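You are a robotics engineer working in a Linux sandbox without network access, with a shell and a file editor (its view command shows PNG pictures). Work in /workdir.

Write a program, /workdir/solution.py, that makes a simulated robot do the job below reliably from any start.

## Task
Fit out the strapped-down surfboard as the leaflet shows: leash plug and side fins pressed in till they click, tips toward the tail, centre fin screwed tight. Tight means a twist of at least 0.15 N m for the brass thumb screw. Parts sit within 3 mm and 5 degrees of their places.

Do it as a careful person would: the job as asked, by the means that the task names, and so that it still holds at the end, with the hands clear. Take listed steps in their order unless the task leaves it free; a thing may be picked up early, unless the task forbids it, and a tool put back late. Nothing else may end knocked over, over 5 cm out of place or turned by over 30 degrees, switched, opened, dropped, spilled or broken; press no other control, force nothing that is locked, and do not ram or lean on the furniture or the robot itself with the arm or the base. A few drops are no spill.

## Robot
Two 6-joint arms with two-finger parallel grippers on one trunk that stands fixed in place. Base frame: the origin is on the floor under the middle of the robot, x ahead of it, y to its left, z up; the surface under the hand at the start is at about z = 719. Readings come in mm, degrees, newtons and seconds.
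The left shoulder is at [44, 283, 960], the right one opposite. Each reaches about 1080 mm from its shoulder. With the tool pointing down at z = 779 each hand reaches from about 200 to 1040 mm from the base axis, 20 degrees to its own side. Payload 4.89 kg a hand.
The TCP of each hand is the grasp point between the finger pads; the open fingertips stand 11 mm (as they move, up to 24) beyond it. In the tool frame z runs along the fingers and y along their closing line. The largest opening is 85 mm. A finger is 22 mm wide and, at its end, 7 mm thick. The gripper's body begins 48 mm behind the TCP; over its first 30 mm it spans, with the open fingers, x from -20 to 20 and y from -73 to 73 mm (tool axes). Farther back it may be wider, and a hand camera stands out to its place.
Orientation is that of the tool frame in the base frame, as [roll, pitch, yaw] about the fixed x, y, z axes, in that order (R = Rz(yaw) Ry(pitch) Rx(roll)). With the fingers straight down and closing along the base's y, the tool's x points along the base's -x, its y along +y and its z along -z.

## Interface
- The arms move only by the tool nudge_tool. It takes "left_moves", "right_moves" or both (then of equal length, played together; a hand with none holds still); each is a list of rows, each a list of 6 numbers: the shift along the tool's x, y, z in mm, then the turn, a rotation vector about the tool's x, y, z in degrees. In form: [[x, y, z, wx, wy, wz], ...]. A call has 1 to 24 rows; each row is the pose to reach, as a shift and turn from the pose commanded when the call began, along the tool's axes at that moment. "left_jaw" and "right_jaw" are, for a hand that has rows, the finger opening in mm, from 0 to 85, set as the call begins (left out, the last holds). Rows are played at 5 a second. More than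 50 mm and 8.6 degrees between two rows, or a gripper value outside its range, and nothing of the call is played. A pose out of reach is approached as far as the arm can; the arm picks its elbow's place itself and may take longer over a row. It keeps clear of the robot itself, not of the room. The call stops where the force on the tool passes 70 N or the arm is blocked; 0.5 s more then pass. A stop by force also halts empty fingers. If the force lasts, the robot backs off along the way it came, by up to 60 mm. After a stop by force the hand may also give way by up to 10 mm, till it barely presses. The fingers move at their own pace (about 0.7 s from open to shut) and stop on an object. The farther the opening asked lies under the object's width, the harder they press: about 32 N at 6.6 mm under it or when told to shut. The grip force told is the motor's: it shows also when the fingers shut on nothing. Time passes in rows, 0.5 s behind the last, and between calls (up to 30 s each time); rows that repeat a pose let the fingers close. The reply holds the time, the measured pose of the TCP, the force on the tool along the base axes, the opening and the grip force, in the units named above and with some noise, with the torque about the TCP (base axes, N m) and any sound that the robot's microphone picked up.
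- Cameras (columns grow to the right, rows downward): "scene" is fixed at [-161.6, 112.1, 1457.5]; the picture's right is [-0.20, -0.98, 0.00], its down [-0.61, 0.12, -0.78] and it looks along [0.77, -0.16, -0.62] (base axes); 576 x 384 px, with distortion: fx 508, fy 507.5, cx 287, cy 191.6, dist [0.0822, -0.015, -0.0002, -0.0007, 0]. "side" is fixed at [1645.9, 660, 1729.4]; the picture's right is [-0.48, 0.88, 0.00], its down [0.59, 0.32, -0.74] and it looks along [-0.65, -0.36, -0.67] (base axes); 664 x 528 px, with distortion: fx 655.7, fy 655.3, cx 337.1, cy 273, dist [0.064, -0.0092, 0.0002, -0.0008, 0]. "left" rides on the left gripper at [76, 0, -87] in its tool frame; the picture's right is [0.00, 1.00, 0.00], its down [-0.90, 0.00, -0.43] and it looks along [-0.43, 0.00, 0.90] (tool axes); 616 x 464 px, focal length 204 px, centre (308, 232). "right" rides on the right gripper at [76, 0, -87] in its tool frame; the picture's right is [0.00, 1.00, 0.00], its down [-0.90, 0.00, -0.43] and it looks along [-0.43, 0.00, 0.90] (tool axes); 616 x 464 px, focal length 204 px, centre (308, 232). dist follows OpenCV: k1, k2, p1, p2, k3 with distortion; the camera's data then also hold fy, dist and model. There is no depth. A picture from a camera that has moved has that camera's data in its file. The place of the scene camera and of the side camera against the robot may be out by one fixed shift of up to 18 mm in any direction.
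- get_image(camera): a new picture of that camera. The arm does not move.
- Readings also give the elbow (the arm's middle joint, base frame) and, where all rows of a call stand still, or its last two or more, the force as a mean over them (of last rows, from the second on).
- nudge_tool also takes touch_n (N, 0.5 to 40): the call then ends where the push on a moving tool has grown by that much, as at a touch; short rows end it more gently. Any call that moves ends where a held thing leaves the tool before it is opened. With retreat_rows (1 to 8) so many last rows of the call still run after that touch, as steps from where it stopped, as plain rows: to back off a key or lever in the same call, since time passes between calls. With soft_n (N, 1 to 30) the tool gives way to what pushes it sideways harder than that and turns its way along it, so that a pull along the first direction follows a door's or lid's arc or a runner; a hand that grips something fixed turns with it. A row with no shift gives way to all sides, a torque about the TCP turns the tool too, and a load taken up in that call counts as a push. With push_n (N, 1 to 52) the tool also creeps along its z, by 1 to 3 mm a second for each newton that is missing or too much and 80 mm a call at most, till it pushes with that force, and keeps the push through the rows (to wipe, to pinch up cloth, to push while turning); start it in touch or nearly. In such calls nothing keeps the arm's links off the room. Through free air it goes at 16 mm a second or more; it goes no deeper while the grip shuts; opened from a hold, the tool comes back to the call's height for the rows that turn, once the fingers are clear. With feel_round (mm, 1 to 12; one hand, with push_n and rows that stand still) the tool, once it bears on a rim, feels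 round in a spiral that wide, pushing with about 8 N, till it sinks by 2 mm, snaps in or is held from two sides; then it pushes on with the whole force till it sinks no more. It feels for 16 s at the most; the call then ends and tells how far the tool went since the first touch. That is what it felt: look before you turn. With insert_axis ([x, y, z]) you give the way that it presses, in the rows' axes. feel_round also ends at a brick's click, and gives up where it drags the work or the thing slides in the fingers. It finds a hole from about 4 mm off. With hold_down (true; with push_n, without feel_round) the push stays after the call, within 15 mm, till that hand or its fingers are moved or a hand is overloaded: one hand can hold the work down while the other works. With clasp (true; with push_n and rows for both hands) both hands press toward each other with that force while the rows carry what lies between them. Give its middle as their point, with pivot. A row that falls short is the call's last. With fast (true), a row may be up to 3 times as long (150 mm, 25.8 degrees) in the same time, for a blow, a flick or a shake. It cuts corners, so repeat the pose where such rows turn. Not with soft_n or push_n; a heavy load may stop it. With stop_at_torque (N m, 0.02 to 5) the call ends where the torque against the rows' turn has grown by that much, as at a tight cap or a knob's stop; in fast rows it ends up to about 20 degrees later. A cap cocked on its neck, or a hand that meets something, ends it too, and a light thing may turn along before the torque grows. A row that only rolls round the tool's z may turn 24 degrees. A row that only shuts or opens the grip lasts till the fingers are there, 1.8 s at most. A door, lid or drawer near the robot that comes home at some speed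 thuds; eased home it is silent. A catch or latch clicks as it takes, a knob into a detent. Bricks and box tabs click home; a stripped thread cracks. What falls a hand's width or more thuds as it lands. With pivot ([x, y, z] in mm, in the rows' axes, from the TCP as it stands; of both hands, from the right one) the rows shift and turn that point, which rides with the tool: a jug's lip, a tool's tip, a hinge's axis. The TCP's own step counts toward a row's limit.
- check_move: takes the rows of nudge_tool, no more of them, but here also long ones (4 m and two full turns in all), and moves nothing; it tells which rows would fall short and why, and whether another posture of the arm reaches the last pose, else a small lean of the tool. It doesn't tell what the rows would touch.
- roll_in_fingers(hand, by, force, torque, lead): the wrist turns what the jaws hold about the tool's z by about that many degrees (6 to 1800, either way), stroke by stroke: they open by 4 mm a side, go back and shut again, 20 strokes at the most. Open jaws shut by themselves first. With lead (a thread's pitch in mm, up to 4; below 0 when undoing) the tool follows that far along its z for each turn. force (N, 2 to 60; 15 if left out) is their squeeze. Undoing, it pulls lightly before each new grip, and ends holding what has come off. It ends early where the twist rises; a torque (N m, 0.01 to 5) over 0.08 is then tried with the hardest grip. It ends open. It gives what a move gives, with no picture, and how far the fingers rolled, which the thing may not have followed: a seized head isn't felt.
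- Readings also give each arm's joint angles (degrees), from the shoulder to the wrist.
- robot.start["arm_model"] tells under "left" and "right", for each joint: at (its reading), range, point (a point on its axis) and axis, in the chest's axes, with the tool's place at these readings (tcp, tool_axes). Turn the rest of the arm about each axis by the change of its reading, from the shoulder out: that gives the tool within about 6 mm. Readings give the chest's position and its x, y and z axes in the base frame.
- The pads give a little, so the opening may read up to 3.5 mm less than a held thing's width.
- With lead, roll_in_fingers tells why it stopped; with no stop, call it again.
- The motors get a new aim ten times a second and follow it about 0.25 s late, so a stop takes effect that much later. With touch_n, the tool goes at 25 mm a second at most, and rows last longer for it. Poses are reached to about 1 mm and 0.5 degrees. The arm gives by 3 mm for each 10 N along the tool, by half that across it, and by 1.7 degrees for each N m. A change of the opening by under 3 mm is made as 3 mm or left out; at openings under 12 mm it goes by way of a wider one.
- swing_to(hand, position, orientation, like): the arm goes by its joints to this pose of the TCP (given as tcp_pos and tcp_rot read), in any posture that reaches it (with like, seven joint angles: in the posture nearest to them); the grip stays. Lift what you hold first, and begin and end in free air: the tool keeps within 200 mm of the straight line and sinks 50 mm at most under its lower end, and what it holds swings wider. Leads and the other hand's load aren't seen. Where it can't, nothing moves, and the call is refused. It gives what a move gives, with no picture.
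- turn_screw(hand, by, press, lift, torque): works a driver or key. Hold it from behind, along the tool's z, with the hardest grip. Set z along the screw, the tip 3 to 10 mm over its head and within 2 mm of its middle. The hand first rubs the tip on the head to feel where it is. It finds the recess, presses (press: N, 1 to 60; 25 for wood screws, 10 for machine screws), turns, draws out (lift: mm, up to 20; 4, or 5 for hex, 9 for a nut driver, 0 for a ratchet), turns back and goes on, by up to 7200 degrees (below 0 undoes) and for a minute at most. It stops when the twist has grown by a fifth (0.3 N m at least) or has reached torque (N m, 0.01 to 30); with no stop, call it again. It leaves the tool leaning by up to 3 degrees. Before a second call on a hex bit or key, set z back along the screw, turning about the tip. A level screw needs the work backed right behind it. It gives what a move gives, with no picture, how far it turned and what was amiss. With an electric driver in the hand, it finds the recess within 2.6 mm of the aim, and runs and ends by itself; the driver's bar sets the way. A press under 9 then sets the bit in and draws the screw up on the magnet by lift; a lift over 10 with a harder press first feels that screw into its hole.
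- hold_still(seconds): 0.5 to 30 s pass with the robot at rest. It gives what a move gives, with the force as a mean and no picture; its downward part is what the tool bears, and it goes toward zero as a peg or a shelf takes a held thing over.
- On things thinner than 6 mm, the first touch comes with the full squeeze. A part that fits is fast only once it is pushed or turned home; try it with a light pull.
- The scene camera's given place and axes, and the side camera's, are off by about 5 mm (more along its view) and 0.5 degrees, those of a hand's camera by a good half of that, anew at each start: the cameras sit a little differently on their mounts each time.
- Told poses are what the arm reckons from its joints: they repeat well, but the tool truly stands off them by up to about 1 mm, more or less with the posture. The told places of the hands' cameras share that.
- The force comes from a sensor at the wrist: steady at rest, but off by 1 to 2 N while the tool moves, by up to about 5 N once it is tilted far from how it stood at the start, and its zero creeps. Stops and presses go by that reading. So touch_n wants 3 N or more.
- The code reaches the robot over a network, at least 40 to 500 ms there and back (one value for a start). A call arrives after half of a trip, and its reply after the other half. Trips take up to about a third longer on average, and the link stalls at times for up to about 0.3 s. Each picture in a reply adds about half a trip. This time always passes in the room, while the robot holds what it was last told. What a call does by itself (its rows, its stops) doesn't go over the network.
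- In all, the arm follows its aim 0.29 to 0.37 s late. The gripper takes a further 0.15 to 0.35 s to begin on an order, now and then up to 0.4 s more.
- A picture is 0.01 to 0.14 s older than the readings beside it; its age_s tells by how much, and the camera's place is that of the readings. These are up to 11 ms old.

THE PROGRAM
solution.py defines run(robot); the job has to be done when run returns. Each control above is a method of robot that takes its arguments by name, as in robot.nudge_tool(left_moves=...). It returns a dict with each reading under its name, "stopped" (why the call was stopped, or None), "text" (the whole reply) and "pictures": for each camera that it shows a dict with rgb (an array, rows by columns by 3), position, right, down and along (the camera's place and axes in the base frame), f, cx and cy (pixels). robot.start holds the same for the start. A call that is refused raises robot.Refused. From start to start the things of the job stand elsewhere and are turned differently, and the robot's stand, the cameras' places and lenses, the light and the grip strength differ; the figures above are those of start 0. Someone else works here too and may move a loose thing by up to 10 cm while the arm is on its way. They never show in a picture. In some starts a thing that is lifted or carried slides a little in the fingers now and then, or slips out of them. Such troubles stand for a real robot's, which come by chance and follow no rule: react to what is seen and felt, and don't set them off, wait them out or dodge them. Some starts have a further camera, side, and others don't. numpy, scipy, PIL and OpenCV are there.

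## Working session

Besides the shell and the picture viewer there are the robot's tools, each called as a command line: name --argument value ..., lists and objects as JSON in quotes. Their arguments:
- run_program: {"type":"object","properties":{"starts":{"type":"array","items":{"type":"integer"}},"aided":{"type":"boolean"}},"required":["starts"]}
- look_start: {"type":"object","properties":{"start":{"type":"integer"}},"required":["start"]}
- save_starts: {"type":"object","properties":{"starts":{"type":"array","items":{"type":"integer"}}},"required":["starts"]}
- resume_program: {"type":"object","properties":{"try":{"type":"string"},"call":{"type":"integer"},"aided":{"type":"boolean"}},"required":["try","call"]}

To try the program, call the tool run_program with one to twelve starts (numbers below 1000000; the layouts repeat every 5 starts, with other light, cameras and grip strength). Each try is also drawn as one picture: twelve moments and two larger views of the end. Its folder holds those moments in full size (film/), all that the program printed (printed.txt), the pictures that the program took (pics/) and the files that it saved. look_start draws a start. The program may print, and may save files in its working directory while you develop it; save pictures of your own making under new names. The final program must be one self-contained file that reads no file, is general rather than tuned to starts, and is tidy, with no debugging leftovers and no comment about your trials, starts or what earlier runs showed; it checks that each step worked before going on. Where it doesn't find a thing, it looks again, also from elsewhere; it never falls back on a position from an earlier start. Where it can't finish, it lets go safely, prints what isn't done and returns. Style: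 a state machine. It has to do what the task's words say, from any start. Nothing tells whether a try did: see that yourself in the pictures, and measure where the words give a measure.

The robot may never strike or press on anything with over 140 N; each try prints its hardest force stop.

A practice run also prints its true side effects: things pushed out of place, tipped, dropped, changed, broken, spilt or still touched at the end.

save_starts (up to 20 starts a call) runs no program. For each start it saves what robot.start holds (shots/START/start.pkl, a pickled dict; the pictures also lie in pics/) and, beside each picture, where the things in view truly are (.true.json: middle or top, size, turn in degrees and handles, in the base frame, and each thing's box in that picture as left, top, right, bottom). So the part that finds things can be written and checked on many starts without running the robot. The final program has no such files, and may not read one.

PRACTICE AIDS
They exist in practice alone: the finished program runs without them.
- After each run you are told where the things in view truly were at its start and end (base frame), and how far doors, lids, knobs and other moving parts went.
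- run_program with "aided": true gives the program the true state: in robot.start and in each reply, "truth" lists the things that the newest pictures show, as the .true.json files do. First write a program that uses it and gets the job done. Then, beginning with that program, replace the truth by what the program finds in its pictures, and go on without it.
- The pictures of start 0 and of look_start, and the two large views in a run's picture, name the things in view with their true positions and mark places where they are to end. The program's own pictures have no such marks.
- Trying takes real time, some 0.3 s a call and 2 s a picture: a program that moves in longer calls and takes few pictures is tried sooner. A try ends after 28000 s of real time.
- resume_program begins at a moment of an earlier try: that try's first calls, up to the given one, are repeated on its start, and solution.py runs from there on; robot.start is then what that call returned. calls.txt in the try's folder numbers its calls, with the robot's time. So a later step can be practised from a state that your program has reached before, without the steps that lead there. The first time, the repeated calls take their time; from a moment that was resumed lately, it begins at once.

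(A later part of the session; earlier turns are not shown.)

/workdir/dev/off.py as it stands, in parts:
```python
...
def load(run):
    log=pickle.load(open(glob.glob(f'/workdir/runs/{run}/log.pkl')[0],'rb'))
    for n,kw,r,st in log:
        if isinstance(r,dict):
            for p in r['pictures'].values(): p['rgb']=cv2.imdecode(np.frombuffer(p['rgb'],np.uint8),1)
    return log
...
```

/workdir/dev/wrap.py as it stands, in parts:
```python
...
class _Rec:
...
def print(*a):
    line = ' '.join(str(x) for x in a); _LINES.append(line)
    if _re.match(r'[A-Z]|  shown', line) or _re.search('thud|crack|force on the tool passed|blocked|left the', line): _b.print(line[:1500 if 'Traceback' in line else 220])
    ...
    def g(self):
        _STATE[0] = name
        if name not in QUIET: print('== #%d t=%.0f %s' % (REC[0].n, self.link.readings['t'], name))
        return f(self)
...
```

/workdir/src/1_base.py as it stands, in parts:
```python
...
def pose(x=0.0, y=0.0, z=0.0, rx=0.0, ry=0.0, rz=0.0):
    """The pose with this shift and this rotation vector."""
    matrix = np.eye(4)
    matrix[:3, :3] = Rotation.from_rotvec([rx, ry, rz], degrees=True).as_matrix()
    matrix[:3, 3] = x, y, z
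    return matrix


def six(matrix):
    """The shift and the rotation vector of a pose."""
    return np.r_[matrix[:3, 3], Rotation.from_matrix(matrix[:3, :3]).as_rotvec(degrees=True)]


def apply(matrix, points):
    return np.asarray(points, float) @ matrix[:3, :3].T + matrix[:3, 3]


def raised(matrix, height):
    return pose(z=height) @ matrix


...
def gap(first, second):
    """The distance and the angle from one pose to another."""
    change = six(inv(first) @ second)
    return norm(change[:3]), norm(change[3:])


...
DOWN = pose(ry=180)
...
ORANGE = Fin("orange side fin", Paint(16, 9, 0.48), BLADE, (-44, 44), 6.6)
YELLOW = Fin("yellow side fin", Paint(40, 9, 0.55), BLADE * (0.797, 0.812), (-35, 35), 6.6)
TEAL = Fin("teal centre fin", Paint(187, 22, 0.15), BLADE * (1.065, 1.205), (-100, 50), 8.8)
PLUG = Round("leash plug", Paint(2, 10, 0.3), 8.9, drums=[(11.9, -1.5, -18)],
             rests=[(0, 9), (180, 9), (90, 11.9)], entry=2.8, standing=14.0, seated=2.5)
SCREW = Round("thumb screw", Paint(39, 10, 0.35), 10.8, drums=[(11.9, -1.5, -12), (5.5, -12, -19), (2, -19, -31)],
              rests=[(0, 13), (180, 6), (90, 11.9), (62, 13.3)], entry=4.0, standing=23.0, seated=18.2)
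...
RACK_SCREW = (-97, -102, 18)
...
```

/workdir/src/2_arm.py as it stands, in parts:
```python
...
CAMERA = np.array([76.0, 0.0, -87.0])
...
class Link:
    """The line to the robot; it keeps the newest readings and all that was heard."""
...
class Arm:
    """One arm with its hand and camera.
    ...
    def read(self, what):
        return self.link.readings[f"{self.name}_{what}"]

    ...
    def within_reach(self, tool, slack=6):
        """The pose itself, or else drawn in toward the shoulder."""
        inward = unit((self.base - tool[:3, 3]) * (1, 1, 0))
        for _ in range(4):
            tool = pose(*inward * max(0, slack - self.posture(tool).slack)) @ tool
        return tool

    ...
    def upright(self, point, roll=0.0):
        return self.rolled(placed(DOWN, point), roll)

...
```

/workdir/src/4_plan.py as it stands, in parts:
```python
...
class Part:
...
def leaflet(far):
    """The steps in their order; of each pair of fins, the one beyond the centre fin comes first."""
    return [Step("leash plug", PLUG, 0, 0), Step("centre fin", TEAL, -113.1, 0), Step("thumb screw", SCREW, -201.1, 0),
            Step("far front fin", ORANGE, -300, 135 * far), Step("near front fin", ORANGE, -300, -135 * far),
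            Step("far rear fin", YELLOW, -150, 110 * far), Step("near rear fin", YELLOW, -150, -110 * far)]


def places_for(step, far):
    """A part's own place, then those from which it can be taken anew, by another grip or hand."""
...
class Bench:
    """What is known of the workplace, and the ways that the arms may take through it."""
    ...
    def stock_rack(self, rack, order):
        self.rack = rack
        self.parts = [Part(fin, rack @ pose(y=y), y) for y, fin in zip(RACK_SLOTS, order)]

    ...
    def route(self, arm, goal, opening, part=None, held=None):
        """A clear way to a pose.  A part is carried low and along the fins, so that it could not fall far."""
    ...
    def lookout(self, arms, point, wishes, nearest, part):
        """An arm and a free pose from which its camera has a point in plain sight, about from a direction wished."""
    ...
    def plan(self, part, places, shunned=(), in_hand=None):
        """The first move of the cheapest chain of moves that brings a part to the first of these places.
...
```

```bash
        """Looks at the part from aside, and from other sides if need be, to measure how it sits in its mouth."""
        bench, part, shape = self.bench, self.part, self.part.shape
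        where = self.seat if part.fastened else self.place.pose
        part.pose = bench.board @ where
        play = (2, 0.3, 3, 0.3, 3, 0) if isinstance(shape, Fin) else (0.4, 0.4, 3, 0, 0, 0)
        top = apply(part.pose, shape.core).mean(axis=0)
        for view in self.look_at(top, bench.board, ((90, -90), (60,), (-120,)), 55, 170):
            site = board_near(view, bench.board, where)
            fit = fit_part([view], shape, site @ where, play, (6, 3, 2), floor=site[2, 3] + 0.5)
            print('  seated', shape.name, six(inv(site @ where) @ fit.pose), round(fit.share, 2), fit.count, view.arm.name, six(inv(part.pose) @ view.camera)[:3], truth_of(part, part.pose))  # DBG
            if fit.share > 0.55 and fit.count > 20:
                part.pose = bench.board @ inv(site) @ fit.pose
                return State.CHOOSE
        raise Trouble(f"the {shape.name} is not seen in its place")

    # ---- setbacks and the end

    def recover(self):
        """Frees the hand after a setback, and has the part looked at anew, in the fingers or where it lies."""
        self.link.call("hold_still", seconds=2)
        for arm in self.arms:
            arm.reset_aim()
        if self.holding():
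            return State.SHOW
        if self.held is not None:
            self.let_go()
        return State.SEARCH

    def show(self):
        """Has the other hand's camera look at the held part, to learn how it now sits in the fingers."""
        arm, part, shape, bench = self.arm, self.part, self.part.shape, self.bench
        foot = apply(arm.tool @ self.held, -UP * shape.depth)
        self.lift(max(5, 45 - (foot - bench.ground(foot))[2]))
        part.pose = arm.tool @ self.held
        closing = pose(rz=heading(arm.tool[:3, 1]))
        views = list(self.look_at(apply(part.pose, -UP * 25), closing, ((25, 205), (-25, 155)), 55, 170))
        for view, block in itertools.product(views, hand_blocks(arm.opening)):
            view.hide(apply(arm.tool, block), 2)
        views.append(arm.look())
        self.check_hold()
        fit = best_of(fit_part(views, shape, raised(part.pose, -sag), (8, 0.5, 8, 1, 8, 1), (18, 12, 6, 3, 2), arm.tool)
                      for sag in (0, 12, 25))
        print('  shown', six(inv(part.pose) @ fit.pose), round(fit.share, 2), fit.count, len(views), expect(part, fit.pose), truth_of(part, fit.pose))  # DBG
        if fit.share < 0.5:
            raise Trouble(f"the {shape.name} is not made out in the fingers")
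        self.held = inv(arm.tool) @ fit.pose
        self.grip = self.grip._replace(hold=inv(self.held))
        self.place = bench.plan(part, places_for(self.todo[0], bench.far_side), in_hand=(arm, self.grip)).place
        return State.CARRY

    def search(self):
        """Seeks the part from three sides, round its last place and then all over; a find is confirmed from close by."""
        bench, part, shape = self.bench, self.part, self.part.shape

        def find_round(point, half, slant, nearest):
            views = [bench.mask(view, part, point)
                     for view in self.look_at(point, bench.board, ((110,), (0,), (-110,)), slant, nearest)]
            if len(views) < 2:
                return 0.0
            fit = bench.find(views, shape, point, half, [part.pose, part.first_pose, bench.board @ self.seat])
            print('  found' if half > 100 else 'Found', shape.name, round(fit.share, 2), apply(inv(bench.board) @ fit.pose, shape.middle).round(), expect(part, fit.pose), truth_of(part, fit.pose))  # DBG
            part.pose = fit.pose
            return fit.share

        part.slot = None
        areas = apply(bench.board, [(x, y * bench.far_side, 0) for x, y in SEARCH_AREAS])
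        for x, y, _ in (part.pose[:3, 3], *areas):
            if find_round(np.array([x, y, bench.board[2, 3] + 30]), 270, 30, 290) > 0.45:
                if find_round(apply(part.pose, shape.middle), 60, 42, 170) > 0.68:
                    return State.CHOOSE
        print(f"The {shape.name} is nowhere to be seen.")
        return State.GIVE_UP

    def give_up(self):
        """Lowers what is still held till it rests on the bare table, and lets go."""
        if self.holding():
            spot = self.bench.ground(apply(self.bench.board, (140, 0, 0)))
            self.lift(26)
            under = self.arm.aim[2, 3] - apply(self.arm.aim @ self.held, self.part.shape.hull)[:, 2].min()
            self.bring(placed(self.arm.aim, spot + UP * (under + 110)))
            self.arm.move(raised(self.arm.aim, -115), step=4, touch=4)
        if self.held is not None:
            self.let_go()
        return State.FINISH

    def finish(self):
        """Takes both hands clear of the work."""
        for arm in self.arms if self.bench else ():
            self.park(arm)
        return State.DONE


def run(robot):
    Job(robot).run()
E
dev/build.sh; python3 dev/t_drop.py | grep -v "fin pose" | tail -5; cat dev/t_plan.py; ls shots
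```

```text
1720 solution.py
exec(open('/workdir/dev/off.py').read())
for i in range(5):
    s=pickle.load(open(f'/workdir/shots/{i}/start.pkl','rb')); link=Link(types.SimpleNamespace(start=s)); arms=[Arm(link,n) for n in('left','right')]
    T={t['name']:t for t in json.load(open(f'/workdir/shots/{i}/pics/000_scene.true.json'))['things']}; t=T['teal centre fin']
    K=pose(*t['centre'],rz=t['yaw'])@pose(8.5,0,-60); B=K@pose(-357,68,71.7)
    b=Bench(B); b.rack=K
    fins=[Part(f,K@pose(y=y)) for y,f in zip(RACK_SLOTS,(YELLOW,ORANGE,TEAL,YELLOW,ORANGE))]
    plug=Part(PLUG,K@pose(-95,-40,17)); screw=Part(SCREW,K@pose(-95,-106,18)); b.parts=fins+[plug,screw]
    print('layout',i)
    for part,seat in ((plug,pose(z=12)),(fins[2],pose(-113)),(screw,pose(-201,0,19)),(fins[1],pose(-300,135)),(fins[4],pose(-300,-135)),(fins[0],pose(-150,110)),(fins[3],pose(-150,-110))):
        t0=time.time(); c,arm,g=b.best_grip(arms,part,part.pose,B@seat)
        if arm is None:
            part.pose=B@pose(seat[0,3],-seat[1,3]); c,arm,g=b.best_grip(arms,part,part.pose,B@seat)
        if arm is None: print('  ',part.shape.name,'NONE'); continue
        arm.aim=raised(part.pose@g.hold,26); t1=time.time(); r=b.route(arm,raised(B@seat@g.hold,26),np.mean(g.width),part,inv(g.hold))
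        print('  ',part.shape.name,seat[:2,3],arm.name,'cost',round(c),round(g.cost),g.hold[:3,3],g.hold[:3,2],'run',round(g.run_in),'slack',[round(arm.posture(w@g.hold).slack) for w in(part.pose,B@seat)],'roll',[round(arm.posture(w@g.hold).roll) for w in(part.pose,B@seat)],'route',len(r),round(r[0][2,3]-B[2,3]),round(t1-t0,2),round(time.time()-t1,2))
        part.pose=B@seat
0
1
10
11
12
13
14
15
16
17
18
19
2
3
4
5
6
7
8
9Traceback (most recent call last):
  File "/workdir/dev/t_drop.py", line 25, in <module>
    for v in vs: b.mask(v,None)
                 ~~~~~~^^^^^^^^
TypeError: Bench.mask() missing 1 required positional argument: 'point'
```

```bash
cd /workdir && cat > dev/t_plan.py <<'E'
exec(open('/workdir/dev/off.py').read())
def world(i):
    s=pickle.load(open(f'/workdir/shots/{i}/start.pkl','rb')); link=Link(types.SimpleNamespace(start=s)); arms=[Arm(link,n) for n in('left','right')]
    T={t['name']:t for t in json.load(open(f'/workdir/shots/{i}/pics/000_scene.true.json'))['things']}; t=T['teal centre fin']
    K=pose(*t['centre'],rz=t['yaw'])@pose(8.5,0,-60); B=K@pose(-355.5,69,71.7)
    b=Bench(arms,B); b.stock_rack(K,(YELLOW,ORANGE,TEAL,YELLOW,ORANGE))
    b.parts+=[Part(PLUG,K@pose(-95,-40,17)),Part(SCREW,K@pose(*RACK_SCREW))]
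    for a in arms: park(a)
    return b
def park(a): a.aim=a.upright(a.base+(390,a.side*180,140))
def chain(b,step,parts,verbose=True):
    places=places_for(step,b.far_side); out=[]
    for k in range(5):
        t0=time.time()
        for a in b.arms: park(a)
        for allowed in (places[:1],places):
            move,part=min([(b.plan(p,allowed),p) for p in parts],key=lambda x:x[0].cost)
            if move.cost<np.inf: break
        else: return out+['NOPLAN']
        parts=[part]; c,arm,g,part.pose,place=move; part.slot=None; t1=time.time()
        try:
            b.route(arm,part.pose@g.hold@pose(z=-g.run_in),85)
            arm.aim=arm.within_reach(raised(part.pose@g.hold,26),1)
            r=b.route(arm,arm.within_reach(raised(b.board@place.pose@g.hold,40+place.sunk),2),np.mean(g.width),part,inv(g.hold))
        except Trouble as e: return out+['NOROUTE%d'%(gap(arm.aim,part.pose@g.hold)[0]<50)]
        part.pose=b.board@place.pose; t2=time.time()
        arm.aim=arm.within_reach(part.pose@g.hold@pose(z=-g.run_in),1)
        top=apply(part.pose,part.shape.core).mean(axis=0)
        lk=b.lookout(b.arms,top,[(b.board@pose(rz=x)@pose(ry=55))[:3,2] for x in (90,-90)],170,part)
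        if verbose: print('  ',step.name,arm.name,'cost',round(c),'grip',six(g.hold@DOWN).round(),'to',six(place.pose).round(),'top',round(max(x[2,3] for x in r)-b.board[2,3]),'look',lk and (lk[0].name,apply(inv(part.pose)@lk[1],CAMERA).round()),'%.1f %.1f %.1f'%(t1-t0,t2-t1,time.time()-t2))
        out.append('%s%d%s'%(arm.name[0],g.cost,'' if place.final else '>s' if place.sunk else '>g'))
        if place.final and g.firm: return out
    return out+['LOOP']
if __name__=='__main__':
  for i in range(5):
    b=world(i); print('layout',i)
    for step in leaflet(b.far_side):
        parts=[p for p in b.parts if p.shape is step.shape and not p.fitted]
        o=chain(b,step,parts)
        if o[-1][0] in 'NL': print(o)
        [p for p in parts if p.slot is None][0].fitted=True
E
python3 dev/t_plan.py
```

```text
layout 0
   leash plug right cost 205 grip [-0.  0. 11.  0. -0.  0.] to [  0.  -0.  14.   0.   0. 180.] top 69 look ('right', array([-28., 109., 130.])) 0.3 0.7 0.1
   centre fin left cost 210 grip [13.  0. 87.  0. -0.  0.] to [-113.   -0.    1.    0.    0.    0.] top 142 look ('left', array([ -11., -139.,  173.])) 0.5 2.2 0.1
   thumb screw left cost 201 grip [-0.  0. 11.  0. -0.  0.] to [-201.    0.   23.    0.    0.  120.] top 82 look ('left', array([-182.,   61.,  132.])) 0.9 1.4 0.1
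   far front fin left cost 244 grip [29.  0. 95.  0. 35.  0.] to [-300.  135.    1.    0.    0.    0.] top 150 look ('left', array([ -14., -139.,  160.])) 0.8 2.4 0.1
   near front fin left cost 211 grip [11.  0. 69.  0. -0.  0.] to [-300. -135.    1.    0.    0.    0.] top 124 look ('left', array([-14., 139., 160.])) 0.5 2.7 0.1
   far rear fin left cost 210 grip [ 9.  0. 56.  0. -0.  0.] to [-150.  110.    1.    0.    0.    0.] top 111 look ('left', array([-52., -93., 181.])) 1.1 2.3 0.1
   near rear fin left cost 211 grip [ 9.  0. 56.  0. -0.  0.] to [-150. -110.    1.    0.    0.    0.] top 111 look ('left', array([ -16., -139.,  148.])) 0.6 2.2 0.1
layout 1
   leash plug left cost 211 grip [-0.  0. 11.  0. -0.  0.] to [  0.   0.  14.   0.   0. 180.] top 69 look ('left', array([ -28., -109.,  130.])) 0.3 0.8 0.1
   centre fin left cost 210 grip [13.  0. 87.  0. -0.  0.] to [-113.   -0.    1.    0.    0.   -0.] top 142 look ('left', array([ -11., -139.,  173.])) 0.6 2.3 0.1
   thumb screw left cost 201 grip [-0.  0. 11.  0. -0.  0.] to [-201.    0.   23.    0.    0.  120.] top 82 look ('left', array([-182.,   61.,  132.])) 1.0 1.5 0.1
   far front fin left cost 235 grip [21.  0. 91.  0. 25.  0.] to [-300.  135.    1.    0.    0.   -0.] top 146 look ('left', array([ -14., -139.,  160.])) 0.9 2.6 0.1
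   near front fin left cost 211 grip [11.  0. 69.  0. -0.  0.] to [-300. -135.    1.    0.    0.   -0.] top 124 look ('left', array([ -14., -139.,  160.])) 0.6 2.7 0.1
   far rear fin left cost 210 grip [ 9.  0. 56.  0. -0.  0.] to [-150.  110.    1.    0.    0.   -0.] top 111 look ('left', array([-52., -93., 181.])) 1.1 2.3 0.1
   near rear fin left cost 211 grip [ 9.  0. 56.  0. -0.  0.] to [-150. -110.    1.    0.    0.   -0.] top 111 look ('left', array([ -16., -139.,  148.])) 0.6 2.1 0.1
layout 2
   leash plug right cost 211 grip [-0.  0. 11.  0. -0.  0.] to [  0.  -0.  14.   0.   0. 180.] top 69 look ('right', array([-28., 109., 130.])) 0.2 0.8 0.1
   centre fin right cost 210 grip [13.  0. 87.  0. -0.  0.] to [-113.    0.    1.    0.    0.   -0.] top 142 look ('right', array([ -11., -139.,  173.])) 0.4 2.2 0.1
   thumb screw left cost 221 grip [   4.    0.   11.  -16.    0. -179.] to [-201.   -0.   23.   -0.   -0. -100.] top 82 look ('left', array([192.,  -5., 132.])) 0.8 1.8 0.1
   far front fin right cost 572 grip [12.  0. 74.  0. 10.  0.] to [-300. -135.    1.    0.    0.   -0.] top 129 look ('right', array([ -14., -139.,  160.])) 2.5 2.6 0.1
   far front fin left cost 351 grip [ 18.   2.  61.  52. -24.  74.] to [-300.  135.    1.    0.    0.   -0.] top 116 look ('left', array([ -14., -139.,  160.])) 0.3 0.8 0.1
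   near front fin right cost 221 grip [12.  0. 74.  0. 10.  0.] to [-300. -135.    1.    0.    0.   -0.] top 129 look ('right', array([ -14., -139.,  160.])) 0.5 2.7 0.1
   far rear fin right cost 253 grip [24.  0. 71.  0. 45.  0.] to [-150.  110.    1.    0.    0.   -0.] top 131 look ('left', array([  40., -139.,  148.])) 0.6 2.1 0.1
   near rear fin right cost 210 grip [ 9.  0. 56.  0. -0.  0.] to [-150. -110.    1.    0.    0.   -0.] top 111 look ('right', array([ -16., -139.,  148.])) 0.5 2.2 0.1
layout 3
   leash plug right cost 211 grip [-0.  0. 11.  0. -0.  0.] to [  0.   0.  14.   0.   0. 180.] top 69 look ('right', array([-28., 109., 130.])) 0.2 0.8 0.1
   centre fin right cost 210 grip [13.  0. 87.  0. -0.  0.] to [-113.    0.    1.    0.    0.   -0.] top 142 look ('right', array([ -11., -139.,  173.])) 0.4 2.2 0.1
   thumb screw right cost 219 grip [-0.  0. 11.  0. -0.  0.] to [-201.    0.   23.    0.    0.  120.] top 82 look ('right', array([-182.,   61.,  132.])) 0.8 1.5 0.1
   far front fin right cost 562 grip [11.  0. 69.  0. -0.  0.] to [-300. -135.    1.    0.    0.   -0.] top 124 look ('right', array([ -14., -139.,  160.])) 2.5 2.6 0.1
   far front fin left cost 351 grip [ 18.   2.  61.  52. -24.  74.] to [-300.  135.    1.    0.    0.   -0.] top 116 look ('left', array([ -14., -139.,  160.])) 0.3 0.8 0.1
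   near front fin right cost 211 grip [11.  0. 69.  0. -0.  0.] to [-300. -135.    1.    0.    0.   -0.] top 124 look ('right', array([ -14., -139.,  160.])) 0.5 2.6 0.1
   far rear fin right cost 239 grip [17.  0. 70.  0. 30.  0.] to [-150.  110.    1.    0.    0.   -0.] top 125 look ('left', array([  40., -139.,  148.])) 0.6 2.0 0.1
   near rear fin right cost 210 grip [ 9.  0. 56.  0. -0.  0.] to [-150. -110.    1.    0.    0.   -0.] top 111 look ('right', array([ -16., -139.,  148.])) 0.5 2.0 0.1
layout 4
   leash plug right cost 205 grip [-0.  0. 11.  0. -0.  0.] to [  0.  -0.  14.   0.   0. 180.] top 69 look ('right', array([-38., 188., 132.])) 0.3 0.7 0.1
   centre fin left cost 210 grip [13.  0. 87.  0. -0.  0.] to [-113.    0.    1.    0.    0.   -0.] top 142 look ('left', array([ -11., -139.,  173.])) 0.6 2.2 0.1
   thumb screw left cost 201 grip [-0.  0. 11.  0. -0.  0.] to [-201.    0.   23.    0.    0.  120.] top 82 look ('left', array([-182.,   61.,  132.])) 1.0 1.5 0.1
   far front fin left cost 220 grip [12.  0. 74.  0. 10.  0.] to [-300.  135.    1.    0.    0.   -0.] top 129 look ('left', array([ -14., -139.,  160.])) 0.9 2.5 0.1
   near front fin left cost 211 grip [11.  0. 69.  0. -0.  0.] to [-300. -135.    1.    0.    0.   -0.] top 124 look ('left', array([ -14., -139.,  160.])) 0.6 2.6 0.1
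   far rear fin left cost 210 grip [ 9.  0. 56.  0. -0.  0.] to [-150.  110.    1.    0.    0.   -0.] top 111 look ('left', array([-52., -93., 181.])) 1.1 2.1 0.1
   near rear fin left cost 211 grip [ 9.  0. 56.  0. -0.  0.] to [-150. -110.    1.    0.    0.   -0.] top 111 look ('left', array([ -16., -139.,  148.])) 0.5 2.0 0.1
```

run_program --starts '[25,16,28,31]' --aided true

```text
start 25: the program ran to its end; ended at 92 s after 36 calls; force stops 0; side effects: none; picture: runs/014_start25/film.png
truly, at the start (base frame, mm): teal centre fin middle [439.0, -121.0, 798.0], turned -129.0 degrees; orange side fin middle [386.0, -103.0, 787.0], turned -129.0 degrees; orange side fin middle [510.0, -203.0, 787.0], turned -129.0 degrees; yellow side fin middle [346.0, -68.0, 776.0], turned -129.0 degrees; yellow side fin middle [470.0, -168.0, 776.0], turned -129.0 degrees; brass thumb screw middle [415.0, 11.0, 741.0], turned -129.0 degrees; red leash plug middle [465.0, -30.0, 746.0], turned -133.0 degrees; leaflet middle [791.0, -195.0, 852.0], turned -130.0 degrees
truly, at the end (base frame, mm): teal centre fin middle [439.0, -121.0, 798.0], turned -129.0 degrees; orange side fin middle [386.0, -103.0, 787.0], turned -129.0 degrees; orange side fin middle [510.0, -203.0, 787.0], turned -129.0 degrees; yellow side fin middle [346.0, -68.0, 776.0], turned -129.0 degrees; yellow side fin middle [470.0, -168.0, 776.0], turned -129.0 degrees; brass thumb screw middle [415.0, 11.0, 741.0], turned -129.0 degrees; red leash plug middle [465.0, -30.0, 746.0], turned -133.0 degrees
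STUDY_RACK: there is no clear way for the right arm
STUDY_RACK: there is no clear way for the right arm
STUDY_RACK: there is no clear way for the right arm
STUDY_RACK: there is no clear way for the right arm
STUDY_RACK: there is no clear way for the right arm
STUDY_RACK: there is no clear way for the right arm
STUDY_RACK: there is no clear way for the right arm
STUDY_RACK: there is no clear way for the right arm
STUDY_RACK: there is no clear way for the right arm
STUDY_RACK: there is no clear way for the right arm
STUDY_RACK: there is no clear way for the right arm
Not done: leash plug, centre fin, thumb screw, far front fin, near front fin, far rear fin, near rear fin
snaps 0 tight 0

start 16: the program ran to its end; ended at 1148 s after 433 calls; force stops 0; side effects: none; picture: runs/014_start16/film.png
truly, at the start (base frame, mm): teal centre fin middle [485.0, -61.0, 794.0], turned -122.0 degrees; orange side fin middle [429.0, -50.0, 783.0], turned -122.0 degrees; orange side fin middle [564.0, -134.0, 783.0], turned -122.0 degrees; yellow side fin middle [386.0, -20.0, 773.0], turned -122.0 degrees; yellow side fin middle [521.0, -104.0, 773.0], turned -122.0 degrees; brass thumb screw middle [444.0, 67.0, 737.0], turned -122.0 degrees; red leash plug middle [494.0, 32.0, 743.0], turned -117.0 degrees; leaflet middle [876.0, -130.0, 848.0], turned -108.0 degrees
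truly, at the end (base frame, mm): teal centre fin middle [791.0, 300.0, 866.0], turned -122.0 degrees; orange side fin middle [429.0, -50.0, 783.0], turned -122.0 degrees; orange side fin middle [564.0, -134.0, 783.0], turned -122.0 degrees; yellow side fin middle [386.0, -20.0, 773.0], turned -122.0 degrees; yellow side fin middle [521.0, -104.0, 773.0], turned -122.0 degrees; brass thumb screw middle [833.0, 367.0, 813.0], turned 133.0 degrees; red leash plug middle [727.0, 196.0, 800.0], turned 58.0 degrees; truck hanger middle [258.0, -737.0, 795.0], turned -122.0 degrees; leaflet middle [580.0, -878.0, 848.0], turned -122.0 degrees
      #106 nudge_tool ['stopped in row 11 (left hand): the held thing left the tool; the commanded pose is now the measured one']
CARRY: the part slipped out of the left hand
Found thumb screw 0.72 [ 74. -98. -79.] E[603.8 174.7 727.5] y-96.2 t90.0 f716.1 T[604 175 727] y173 t90 f715
Found thumb screw 0.76 [-280.  -55.   11.] E[827.9 452.9 817.3] y-146.2 t89.9 f805.8 T[828 454 817] y178 t90 f804
TIGHTEN: the thumb screw does not stand in its place
Found thumb screw 0.66 [-280. -178.   12.] E[713.9 525.9 817.6] y-167.8 t90.0 f806.1 T[715 525 817] y-71 t90 f803
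Found thumb screw 0.83 [-280. -178.   11.] E[714.4 524.9 817.6] y-160.9 t90.0 f806.1 T[715 525 817] y-71 t90 f803
Not done: thumb screw, far front fin, near front fin, far rear fin, near rear fin
snaps 1 tight 0

start 28: the program ran to its end; ended at 1181 s after 369 calls; force stops 1, the hardest at 84 N; side effects: none; picture: runs/014_start28/film.png
truly, at the start (base frame, mm): teal centre fin middle [665.0, -516.0, 801.0], turned -104.0 degrees; orange side fin middle [608.0, -522.0, 790.0], turned -104.0 degrees; orange side fin middle [763.0, -560.0, 790.0], turned -104.0 degrees; yellow side fin middle [557.0, -507.0, 779.0], turned -104.0 degrees; yellow side fin middle [712.0, -545.0, 779.0], turned -104.0 degrees; brass thumb screw middle [586.0, -406.0, 743.0], turned -104.0 degrees; red leash plug middle [645.0, -427.0, 749.0], turned -110.0 degrees
truly, at the end (base frame, mm): teal centre fin middle [844.0, -78.0, 872.0], turned -104.0 degrees; orange side fin middle [1015.0, 52.0, 862.0], turned -104.0 degrees; orange side fin middle [753.0, 117.0, 862.0], turned -104.0 degrees; yellow side fin middle [955.0, -85.0, 851.0], turned -104.0 degrees; yellow side fin middle [742.0, -32.0, 851.0], turned -104.0 degrees; brass thumb screw middle [863.0, 0.0, 815.0], turned -64.0 degrees; red leash plug middle [815.0, -196.0, 806.0], turned -104.0 degrees
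CHOOSE: no hand can bring the leash plug to its place
Found leash plug 0.99 [0. 0. 5.] E[ 814.2 -195.7  815. ] y-105.0 t0.0 f806.8 T[ 815 -196  818] y-104 t0 f809
CHOOSE: no hand can bring the orange side fin to its place
Found orange side fin 0.83 [ 365. -121.  -26.] E[ 607.8 -523.7  789. ] y-104.3 t0.9 f725.3 T[ 608 -522  790] y-104 t0 f726
CHOOSE: no hand can bring the orange side fin to its place
Found orange side fin 0.67 [-290. -136.   50.] E[751.8 115.7 864.2] y-105.1 t1.0 f800.5 T[753 117 863] y-104 t0 f799
      #221 nudge_tool ['stopped in row 12 (left hand): the force on the tool passed its limit at 84 N (the readings are from after the stop); the commanded pose is now the me']
SEARCH: the left arm stopped: stopped in row 12 (left hand): the force on the tool passed its limit at 84 N (the readings are from after the stop); the commanded pose is now the measured one
Found orange side fin 0.7 [-290. -136.   50.] E[751.3 115.6 864.7] y-104.6 t1.2 f800.9 T[753 117 863] y-104 t0 f799
All parts are fitted.
snaps 6 tight 1

start 31: the program ran to its end; ended at 420 s after 180 calls; force stops 0; side effects: none; picture: runs/014_start31/film.png
truly, at the start (base frame, mm): teal centre fin middle [485.0, -61.0, 794.0], turned -122.0 degrees; orange side fin middle [429.0, -50.0, 783.0], turned -122.0 degrees; orange side fin middle [564.0, -134.0, 783.0], turned -122.0 degrees; yellow side fin middle [386.0, -20.0, 773.0], turned -122.0 degrees; yellow side fin middle [521.0, -104.0, 773.0], turned -122.0 degrees; brass thumb screw middle [444.0, 67.0, 737.0], turned -122.0 degrees; red leash plug middle [494.0, 32.0, 743.0], turned -117.0 degrees; leaflet middle [876.0, -130.0, 848.0], turned -108.0 degrees
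truly, at the end (base frame, mm): teal centre fin middle [677.0, -20.0, 732.0], turned 160.0 degrees; orange side fin middle [429.0, -50.0, 783.0], turned -122.0 degrees; orange side fin middle [564.0, -134.0, 783.0], turned -122.0 degrees; yellow side fin middle [386.0, -20.0, 773.0], turned -122.0 degrees; yellow side fin middle [521.0, -104.0, 773.0], turned -122.0 degrees; brass thumb screw middle [444.0, 67.0, 737.0], turned -122.0 degrees; red leash plug middle [727.0, 196.0, 800.0], turned 59.0 degrees; truck hanger middle [258.0, -737.0, 795.0], turned -122.0 degrees; leaflet middle [580.0, -878.0, 848.0], turned -122.0 degrees
ENTER: the teal centre fin touches too early
SHOW: there is no clear way for the right arm
SHOW: there is no clear way for the right arm
SHOW: there is no clear way for the right arm
SHOW: there is no clear way for the right arm
SHOW: there is no clear way for the right arm
SHOW: there is no clear way for the right arm
  shown [ -1.54   5.67 -17.21   3.52   1.48  -0.53] 0.53 143 3 E[793.7 299.  938.2] y-122.0 t4.0 f862.3 T[792 300 939] y-122 t1 f863
ENTER: the teal centre fin does not go in
SHOW: there is no clear way for the right arm
SHOW: there is no clear way for the right arm
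SHOW: there is no clear way for the right arm
Not done: centre fin, thumb screw, far front fin, near front fin, far rear fin, near rear fin
snaps 1 tight 0
```

```bash
cd /workdir && cp -r src /tmp/src_v014 && cut -c1-210 runs/014_start28/dbg.txt | grep -v "   press\|fin pose" | head -190
```

```text
== #0 t=0 survey
survey 2 0.43739188 [346.  -66.  -71.7   0.    0.   -0. ]
== #0 t=0 calibrate
left [ 3.67 -1.42  0.86 -0.01 -0.03  0.32] 0.99 1366 [ 813.82 -195.58  812.34   -0.     -0.   -104.04]
right [-0.99 -1.39  4.3  -0.08  0.01  0.25] 1.0 1502 [ 814.05 -195.57  810.21   -0.     -0.   -103.97]
== #34 t=87 study_rack
right rack 0.57264555 [ 4.44  0.49 -0.15  0.    0.    0.03] 0.8382126348228043 [355.54 -68.08 -71.85   0.     0.     0.03]
  spots [20.27  1.16  0.81  0.63  0.6   0.57]
    fit 0.87 150 paint 0.73 [ 264.98 -108.26  -54.03    0.      0.    174.01] 0
    fit 0.74 82 paint 0.68 [ 272.71 -101.92  -62.53 -106.03  -35.46 -106.03] 90
    fit 0.71 77 paint 0.64 [ 274.04 -104.55  -61.57 -121.17  -12.3  -121.17] 90
  spots [22.04  2.44  2.4   2.05  2.01  1.98]
    fit 0.91 159 paint 0.67 [ 259.22 -169.78  -52.89    0.      0.    104.01] 0
    fit 0.89 156 paint 0.66 [ 259.19 -169.79  -52.93    0.      0.      0.03] 0
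    fit 0.64 169 paint 0.66 [ 253.43 -168.84  -55.12   -3.47  -61.93   -5.78] 62
== #41 t=101 choose
leash plug right cost 211 slot None grip [-0.    0.   10.88  0.   -0.    0.  ] True to [ -0.   0.  14.   0.   0. 180.] True
== #41 t=101 locate
  located [-0.09 -0.15 -0.06  0.    0.    0.  ] 0.95 E[ 644.9 -426.6  747.4] y70.0 t0.0 f739.2 T[ 645 -427  749] y-110 t0 f740
  located [ 0.34 -0.23 -1.18  0.    0.    0.  ] 0.93 E[ 645.2 -426.4  746.2] y70.0 t0.0 f738.0 T[ 645 -427  749] y-110 t0 f740
== #46 t=124 grasp
  shut 23.9 33.1 [-0.25 -0.01  0.77] [ 0.03  0.3  -0.42  0.2   0.2   0.1 ]
== #49 t=133 carry
  expect E[ 813.6 -195.5  839.1] y75.9 t0.2 f830.9 23.9 T[ 813 -196  842] y-104 t0 f833
  board near [ 0.24  0.52 -0.75  0.    0.   -0.08] 0.76 39
== #52 t=140 enter
   aim [0. 0.] at [-0.39  0.2 ] 3.8 F [-0.09  0.56  1.3 ] False
== #57 t=154 press_plug
  standing [  7.07   0.52 -11.06   0.     0.    -1.  ] 0.8518518518518519 T[ 815 -196  818] y-104 t0 f809
  board near [-0.32  0.26 -0.5   0.    0.    0.02] 0.93 57
== #60 t=163 choose
CHOOSE: no hand can bring the leash plug to its place
== #60 t=163 recover
== #61 t=168 search
  spots [23.82  1.61  0.87  0.87  0.75  0.73]
    fit 0.81 128 paint 0.7 [ 0.03  0.27 14.28  0.    0.   -1.  ] 0
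    fit 0.74 132 paint 0.69 [  0.22   0.61  15.99   0.     0.   179.01] 0
    fit 0.59 112 paint 0.4 [  0.81  16.3    9.18 -70.22 -68.68 -70.22] 90
  found leash plug 0.81 [0. 0. 5.] E[ 814.2 -195.7  815.8] y-105.0 t0.0 f807.6 T[ 815 -196  818] y-104 t0 f809
  spots [22.95  0.33  0.3   0.3   0.27]
    fit 0.99 193 paint 0.78 [ 0.08  0.28 13.52  0.    0.   -1.  ] 0
    fit 0.54 124 paint 0.78 [  0.85  -0.05  14.54   0.     0.   179.01] 0
    fit 0.45 67 paint 0.44 [ -1.39   2.39  15.29 -37.88 -84.1  -37.88] 90
Found leash plug 0.99 [0. 0. 5.] E[ 814.2 -195.7  815. ] y-105.0 t0.0 f806.8 T[ 815 -196  818] y-104 t0 f809
== #73 t=198 choose
== #73 t=198 press_plug
  standing [-0.31  0.42 -0.    0.    0.   -1.  ] 0.8703703703703703 T[ 815 -196  818] y-104 t0 f809
  board near [-0.35  0.3  -0.62  0.    0.    0.03] 0.97 57
      #78 nudge_tool ["stopped in row 8 (right hand): the force on the tool changed by as much as was asked; the commanded pose now lies on the row's line, as far along as t"]
      #86 nudge_tool ['heard: snap']
   proud 0.2597907503738952
== #89 t=236 inspect
  board near [ 0.06  0.28 -1.05  0.    0.    0.11] 1.0 51
  seated leash plug [-0.05 -0.02  0.54  0.    0.   -0.  ] 1.0 52 right [ -28.15 -109.48  126.02] T[ 815 -196  806] y-104 t0 f797
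== #91 t=240 choose
== #91 t=240 choose
centre fin right cost 210 slot 0 grip [13.5  0.  87.3  0.  -0.   0. ] True to [-113.1    0.     1.2    0.     0.     0. ] True
== #91 t=240 locate
  located [ 0.18  0.47 -0.41  0.    0.    0.01] 0.88 174
== #93 t=245 grasp
  shut 6.5 32.6 [ 0.02  0.25 -0.1 ] [ 0.13 -0.53  0.42  0.2   0.1  -0.07]
== #96 t=256 carry
  expect E[843.4 -76.9 906.4] y-103.9 t0.3 f831.4 6.5 T[843 -77 910] y-104 t1 f835
  board near [-0.23  0.16 -1.35  0.    0.    0.04] 0.99 130
== #100 t=268 enter
   aim [0. 0.] at [-0.47 -0.26] 7.5 F [ 0.34 -0.54  0.18] False
== #103 t=278 press_fin
   deep (array([-0.5 ,  0.39]), np.float64(9.93857910650241)) [-0.39 -1.63  2.1 ]
== #110 t=294 inspect
  board near [ 0.16  0.31 -1.51  0.    0.    0.04] 0.73 114
  seated teal centre fin [ 0.39  0.07  1.53 -0.12  0.94  0.  ] 0.82 56 right [  -9.92 -138.65  168.35] T[844 -78 872] y-104 t0 f797
== #112 t=298 choose
== #112 t=298 choose
thumb screw right cost 215 slot None grip [-0.    0.   10.88  0.   -0.    0.  ] True to [-201.1    0.    23.     0.     0.   120. ] True
== #112 t=298 locate
  located [-0.96 -0.27 -0.05  0.    0.    0.  ] 0.88 E[ 585.5 -405.9  742.1] y-20.0 t0.0 f727.3 T[ 586 -406  743] y-104 t0 f728
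  located [ 0.42  0.18 -0.74  0.    0.    0.  ] 0.86 E[ 585.9 -405.9  741.3] y-20.0 t0.0 f726.6 T[ 586 -406  743] y-104 t0 f728
== #116 t=308 grasp
  shut 23.2 32.9 [-0.3  -0.03  0.85] [ 0.28  0.11 -0.43 -0.1  -0.1  -0.1 ]
== #119 t=316 carry
  expect E[862.5  -0.8 846.2] y15.8 t0.1 f831.5 23.2 T[863  -1 849] y-64 t0 f834
  board near [ 0.37 -0.18 -1.18  0.    0.    0.02] 0.79 71
  hole [ 0.09  0.17  0.    0.    0.   -0.  ] 1.0 24
== #123 t=328 enter
   aim [0. 0.] at [ 0.27 -0.03] 5.3 F [0.   0.03 0.18] False
== #128 t=342 tighten
  standing [ 2.37  0.02 -4.71  0.    0.    0.  ] 0.9354838709677419 T[863   0 819] y-60 t0 f804
  board near [-0.1  -0.36 -1.18  0.    0.    0.1 ] 0.95 96
   roll 720.0 None 37.60116867852969 [-0.14 -0.47 -0.16]
   roll 720.0 None 37.10116867852969 [-0.07  0.2  -0.36]
   roll 720.0 None 35.80116867852962 [-0.52 -0.51 -0.1 ]
      #135 roll_in_fingers ['stopped: the twist at the wrist rose to the torque asked for']
   roll 0.0 the twist at the wrist rose to the torque asked for 35.80116867852962 [-0.01  0.11 -0.16]
== #136 t=521 inspect
  board near [ 0.48  0.38 -1.59  0.    0.    0.04] 0.81 92
  seated thumb screw [ 0.04  0.09  0.27  0.    0.   -0.  ] 0.87 61 right [ -36.88 -187.2   127.45] T[863   0 815] y-64 t0 f800
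== #138 t=524 choose
== #138 t=524 choose
CHOOSE: no hand can bring the orange side fin to its place
== #138 t=524 recover
== #139 t=530 search
    fit 0.94 180 paint 0.91 [ 356.44 -121.34  -70.33   -0.4    -0.12   -0.18] 0
    fit 0.94 180 paint 0.91 [ 356.44 -121.34  -70.33   -0.4    -0.12   -0.18] 0
    fit 0.92 182 paint 0.91 [ 356.43 -121.36  -69.35   -0.4     0.4    -0.15] 1
  found orange side fin 0.94 [ 365. -121.  -26.] E[ 607.4 -523.4  789.2] y-104.2 t0.4 f725.9 T[ 608 -522  790] y-104 t0 f726
    fit 0.83 128 paint 0.9 [ 355.81 -120.71  -70.3    -0.18    0.93   -0.25] 1
    fit 0.81 129 paint 0.9 [ 355.8  -120.81  -70.     -0.27    1.08   -0.26] 1
    fit 0.75 132 paint 0.9 [ 355.81 -120.93  -69.54   -0.31    1.24   -0.19] 1
Found orange side fin 0.83 [ 365. -121.  -26.] E[ 607.8 -523.7  789. ] y-104.3 t0.9 f725.3 T[ 608 -522  790] y-104 t0 f726
== #152 t=563 choose
far front fin right cost 562 slot None grip [11.2   0.   69.44  0.   -0.    0.  ] True to [-300.  -135.     1.2    0.     0.     0. ] False
== #152 t=563 locate
== #155 t=575 grasp
  shut 5.3 30.5 [ 0.09 -0.06  0.36] [ 0.1   0.82 -0.37  0.02  0.07 -0.06]
== #158 t=585 carry
  expect E[752.7 116.8 894.9] y-103.8 t0.2 f831.6 4.7 T[753 118 889] y-104 t2 f824
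  board near [ 0.28 -0.42 -0.07  0.    0.    0.05] 1.0 44
== #162 t=600 enter
      #164 nudge_tool ["stopped in row 12 (right hand): the force on the tool changed by as much as was asked; the commanded pose now lies on the row's line, as far along as "]
   aim [0. 0.] at [-0.32  0.53] 5.1 F [ 0.36 -0.07  0.92] False
      #166 nudge_tool ["stopped in row 7 (right hand): the force on the tool changed by as much as was asked; the commanded pose now lies on the row's line, as far along as t"]
   aim [ 0.  -0.7] at [ 0.53 -0.21] 5.4 F [0.6  0.61 1.32] False
      #168 nudge_tool ["stopped in row 6 (right hand): the force on the tool changed by as much as was asked; the commanded pose now lies on the row's line, as far along as t"]
   aim [0.  0.7] at [0.38 0.78] 5.8 F [ 0.6  -0.21  1.32] False
      #170 nudge_tool ["stopped in row 5 (right hand): the force on the tool changed by as much as was asked; the commanded pose now lies on the row's line, as far along as t"]
   aim [ 0.  -1.4] at [-0.08 -0.27] 5.4 F [0.38 1.07 1.32] False
      #172 nudge_tool ["stopped in row 6 (right hand): the force on the tool changed by as much as was asked; the commanded pose now lies on the row's line, as far along as t"]
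   aim [0.  1.4] at [-0.07  1.24] 5.2 F [ 0.5  -0.65  0.62] False
      #174 nudge_tool ["stopped in row 7 (right hand): the force on the tool changed by as much as was asked; the commanded pose now lies on the row's line, as far along as t"]
   aim [1.6 0. ] at [0.94 0.02] 5.8 F [-0.25  0.3   0.62] False
   aim [-1.6  0. ] at [-0.31  0.58] 4.6 F [ 2.84 -0.27  0.06] True
== #176 t=630 press_fin
      #177 nudge_tool ["stopped in row 4 (right hand): the force on the tool changed by as much as was asked; the commanded pose now lies on the row's line, as far along as t"]
   deep (array([0.12, 0.08]), np.float64(5.892091377382421)) [-0.55 -0.73  1.12]
== #181 t=641 inspect
  board near [ 0.51 -0.17 -1.31  0.    0.    0.11] 0.58 36
  seated orange side fin [ 0.48  0.    0.33 -0.04  0.26  0.  ] 0.82 50 right [ -12.34 -138.45  154.75] T[753 117 863] y-104 t0 f799
== #183 t=645 choose
CHOOSE: no hand can bring the orange side fin to its place
== #183 t=645 recover
== #184 t=650 search
    fit 0.88 171 paint 0.43 [-299.46 -135.61    6.43    0.09    1.27    0.11] 1
    fit 0.86 173 paint 0.43 [-299.35 -135.55    6.76    0.14    1.34    0.11] 1
    fit 0.67 58 paint 0.48 [ -43.96 -291.   -124.89   42.26  -73.41 -138.17] 62
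  found orange side fin 0.88 [-290. -136.   51.] E[751.7 115.4 865.7] y-103.9 t1.3 f801.8 T[753 117 863] y-104 t0 f799
    fit 0.67 124 paint 0.46 [-299.42 -135.9     4.91   -0.54    0.9    -1.06] 1
    fit 0.67 122 paint 0.46 [-299.39 -135.87    4.79   -0.47    0.86   -1.01] 1
    fit 0.0 0 paint 0.0 [ 355.57 -121.08  -71.85    0.      0.      0.03] 0
Found orange side fin 0.67 [-290. -136.   50.] E[751.8 115.7 864.2] y-105.1 t1.0 f800.5 T[753 117 863] y-104 t0 f799
    fit 1.0 15 paint 0.08 [-299.61 -143.47    5.04    1.39    0.64    2.17] 2
    fit 0.0 0 paint 0.0 [-300.   135.     0.5    0.     0.     0. ] 0
    fit 0.04 1 paint 0.44 [ 379.77   55.99 -131.49   18.83  -34.83   -5.62] 40
  found orange side fin 0 [-291.  135.   45.] E[1014.7   51.5  860. ] y-104.0 t0.0 f796.8 T[753 117 863] y-104 t0 f799
    fit 0.86 77 paint 0.33 [-314.45 -152.53  -44.66   -6.14   -5.18   -0.34] 8
    fit 0.7 92 paint 0.59 [-295.61 -133.64   56.1     1.07  152.59   -0.89] 153
    fit 0.72 81 paint 0.11 [-269.3  -136.     37.64  156.44    2.71  -60.06] 136
  found orange side fin 0.86 [-310. -148.    1.] E[745.3 138.1 815.4] y-104.1 t8.0 f747.9 T[753 117 863] y-104 t0 f799
      #221 nudge_tool ['stopped in row 12 (left hand): the force on the tool passed its limit at 84 N (the readings are from after the stop); the commanded pose is now the me']
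SEARCH: the left arm stopped: stopped in row 12 (left hand): the force on the tool passed its limit at 84 N (the readings are from after the stop); the commanded pose is now the measured one
== #221 t=767 recover
== #222 t=770 search
    fit 0.86 167 paint 0.42 [-298.79 -136.32    7.35   -0.24    1.85   -0.1 ] 2
    fit 0.58 101 paint 0.44 [-303.72 -135.89   -8.63   -0.17   -5.      0.1 ] 5
    fit 0.48 74 paint 0.31 [-294.17 -123.46  -19.83   -3.38    0.5    -2.76] 3
  found orange side fin 0.86 [-288. -136.   52.] E[751.  114.4 866.5] y-104.1 t1.9 f802.3 T[753 117 863] y-104 t0 f799
    fit 0.7 120 paint 0.49 [-299.39 -135.99    5.46   -0.08    1.16   -0.57] 1
    fit 0.64 110 paint 0.49 [-299.42 -135.82    5.29    0.1     1.09   -0.49] 1
    fit 0.0 0 paint 0.0 [ 355.57 -121.08  -71.85    0.      0.      0.03] 0
Found orange side fin 0.7 [-290. -136.   50.] E[751.3 115.6 864.7] y-104.6 t1.2 f800.9 T[753 117 863] y-104 t0 f799
== #234 t=799 choose
far front fin left cost 351 slot None grip [ 17.56   1.53  60.79  52.11 -23.51  74.42] True to [-300.   135.     1.2    0.     0.     0. ] True
== #234 t=799 locate
== #236 t=807 grasp
  shut 62.3 32.6 [-0.32 -0.45  2.29] [-1.33  0.61 -0.61 -0.15 -0.17 -0.27]
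== #239 t=817 carry
  in hand [ 0.11  0.12 -2.88  0.23 -0.2   0.25] 0.88
  expect E[1015.2   51.9  891.9] y-103.8 t0.3 f828.4 62.3 T[1016   53  891] y-104 t1 f827
  board near [-0.49 -0.25  0.64  0.    0.   -0.07] 1.0 62
== #242 t=825 enter
   aim [0. 0.] at [0.43 0.41] 7.5 F [ 0.35  0.29 -0.13] False
== #245 t=834 press_fin
   deep (array([0.41, 0.12]), np.float64(10.617312070626975)) [ 0.36 -0.45 -0.74]
      #250 nudge_tool ['heard: snap']
== #254 t=853 inspect
  board near [-0.07 -0.03  0.55  0.    0.   -0.04] 0.61 37
  seated orange side fin [ 0.59 -0.02  1.79  0.04  0.45  0.  ] 0.8 49 left [ -13.89 -134.78  160.46] T[1015   52  862] y-104 t0 f798
== #256 t=857 choose
== #256 t=857 choose
near front fin right cost 325 slot 106 grip [  41.65    0.     90.76  -83.11    0.   -159.66] True to [-300.  -135.     1.2    0.     0.     0. ] True
== #256 t=857 locate
```

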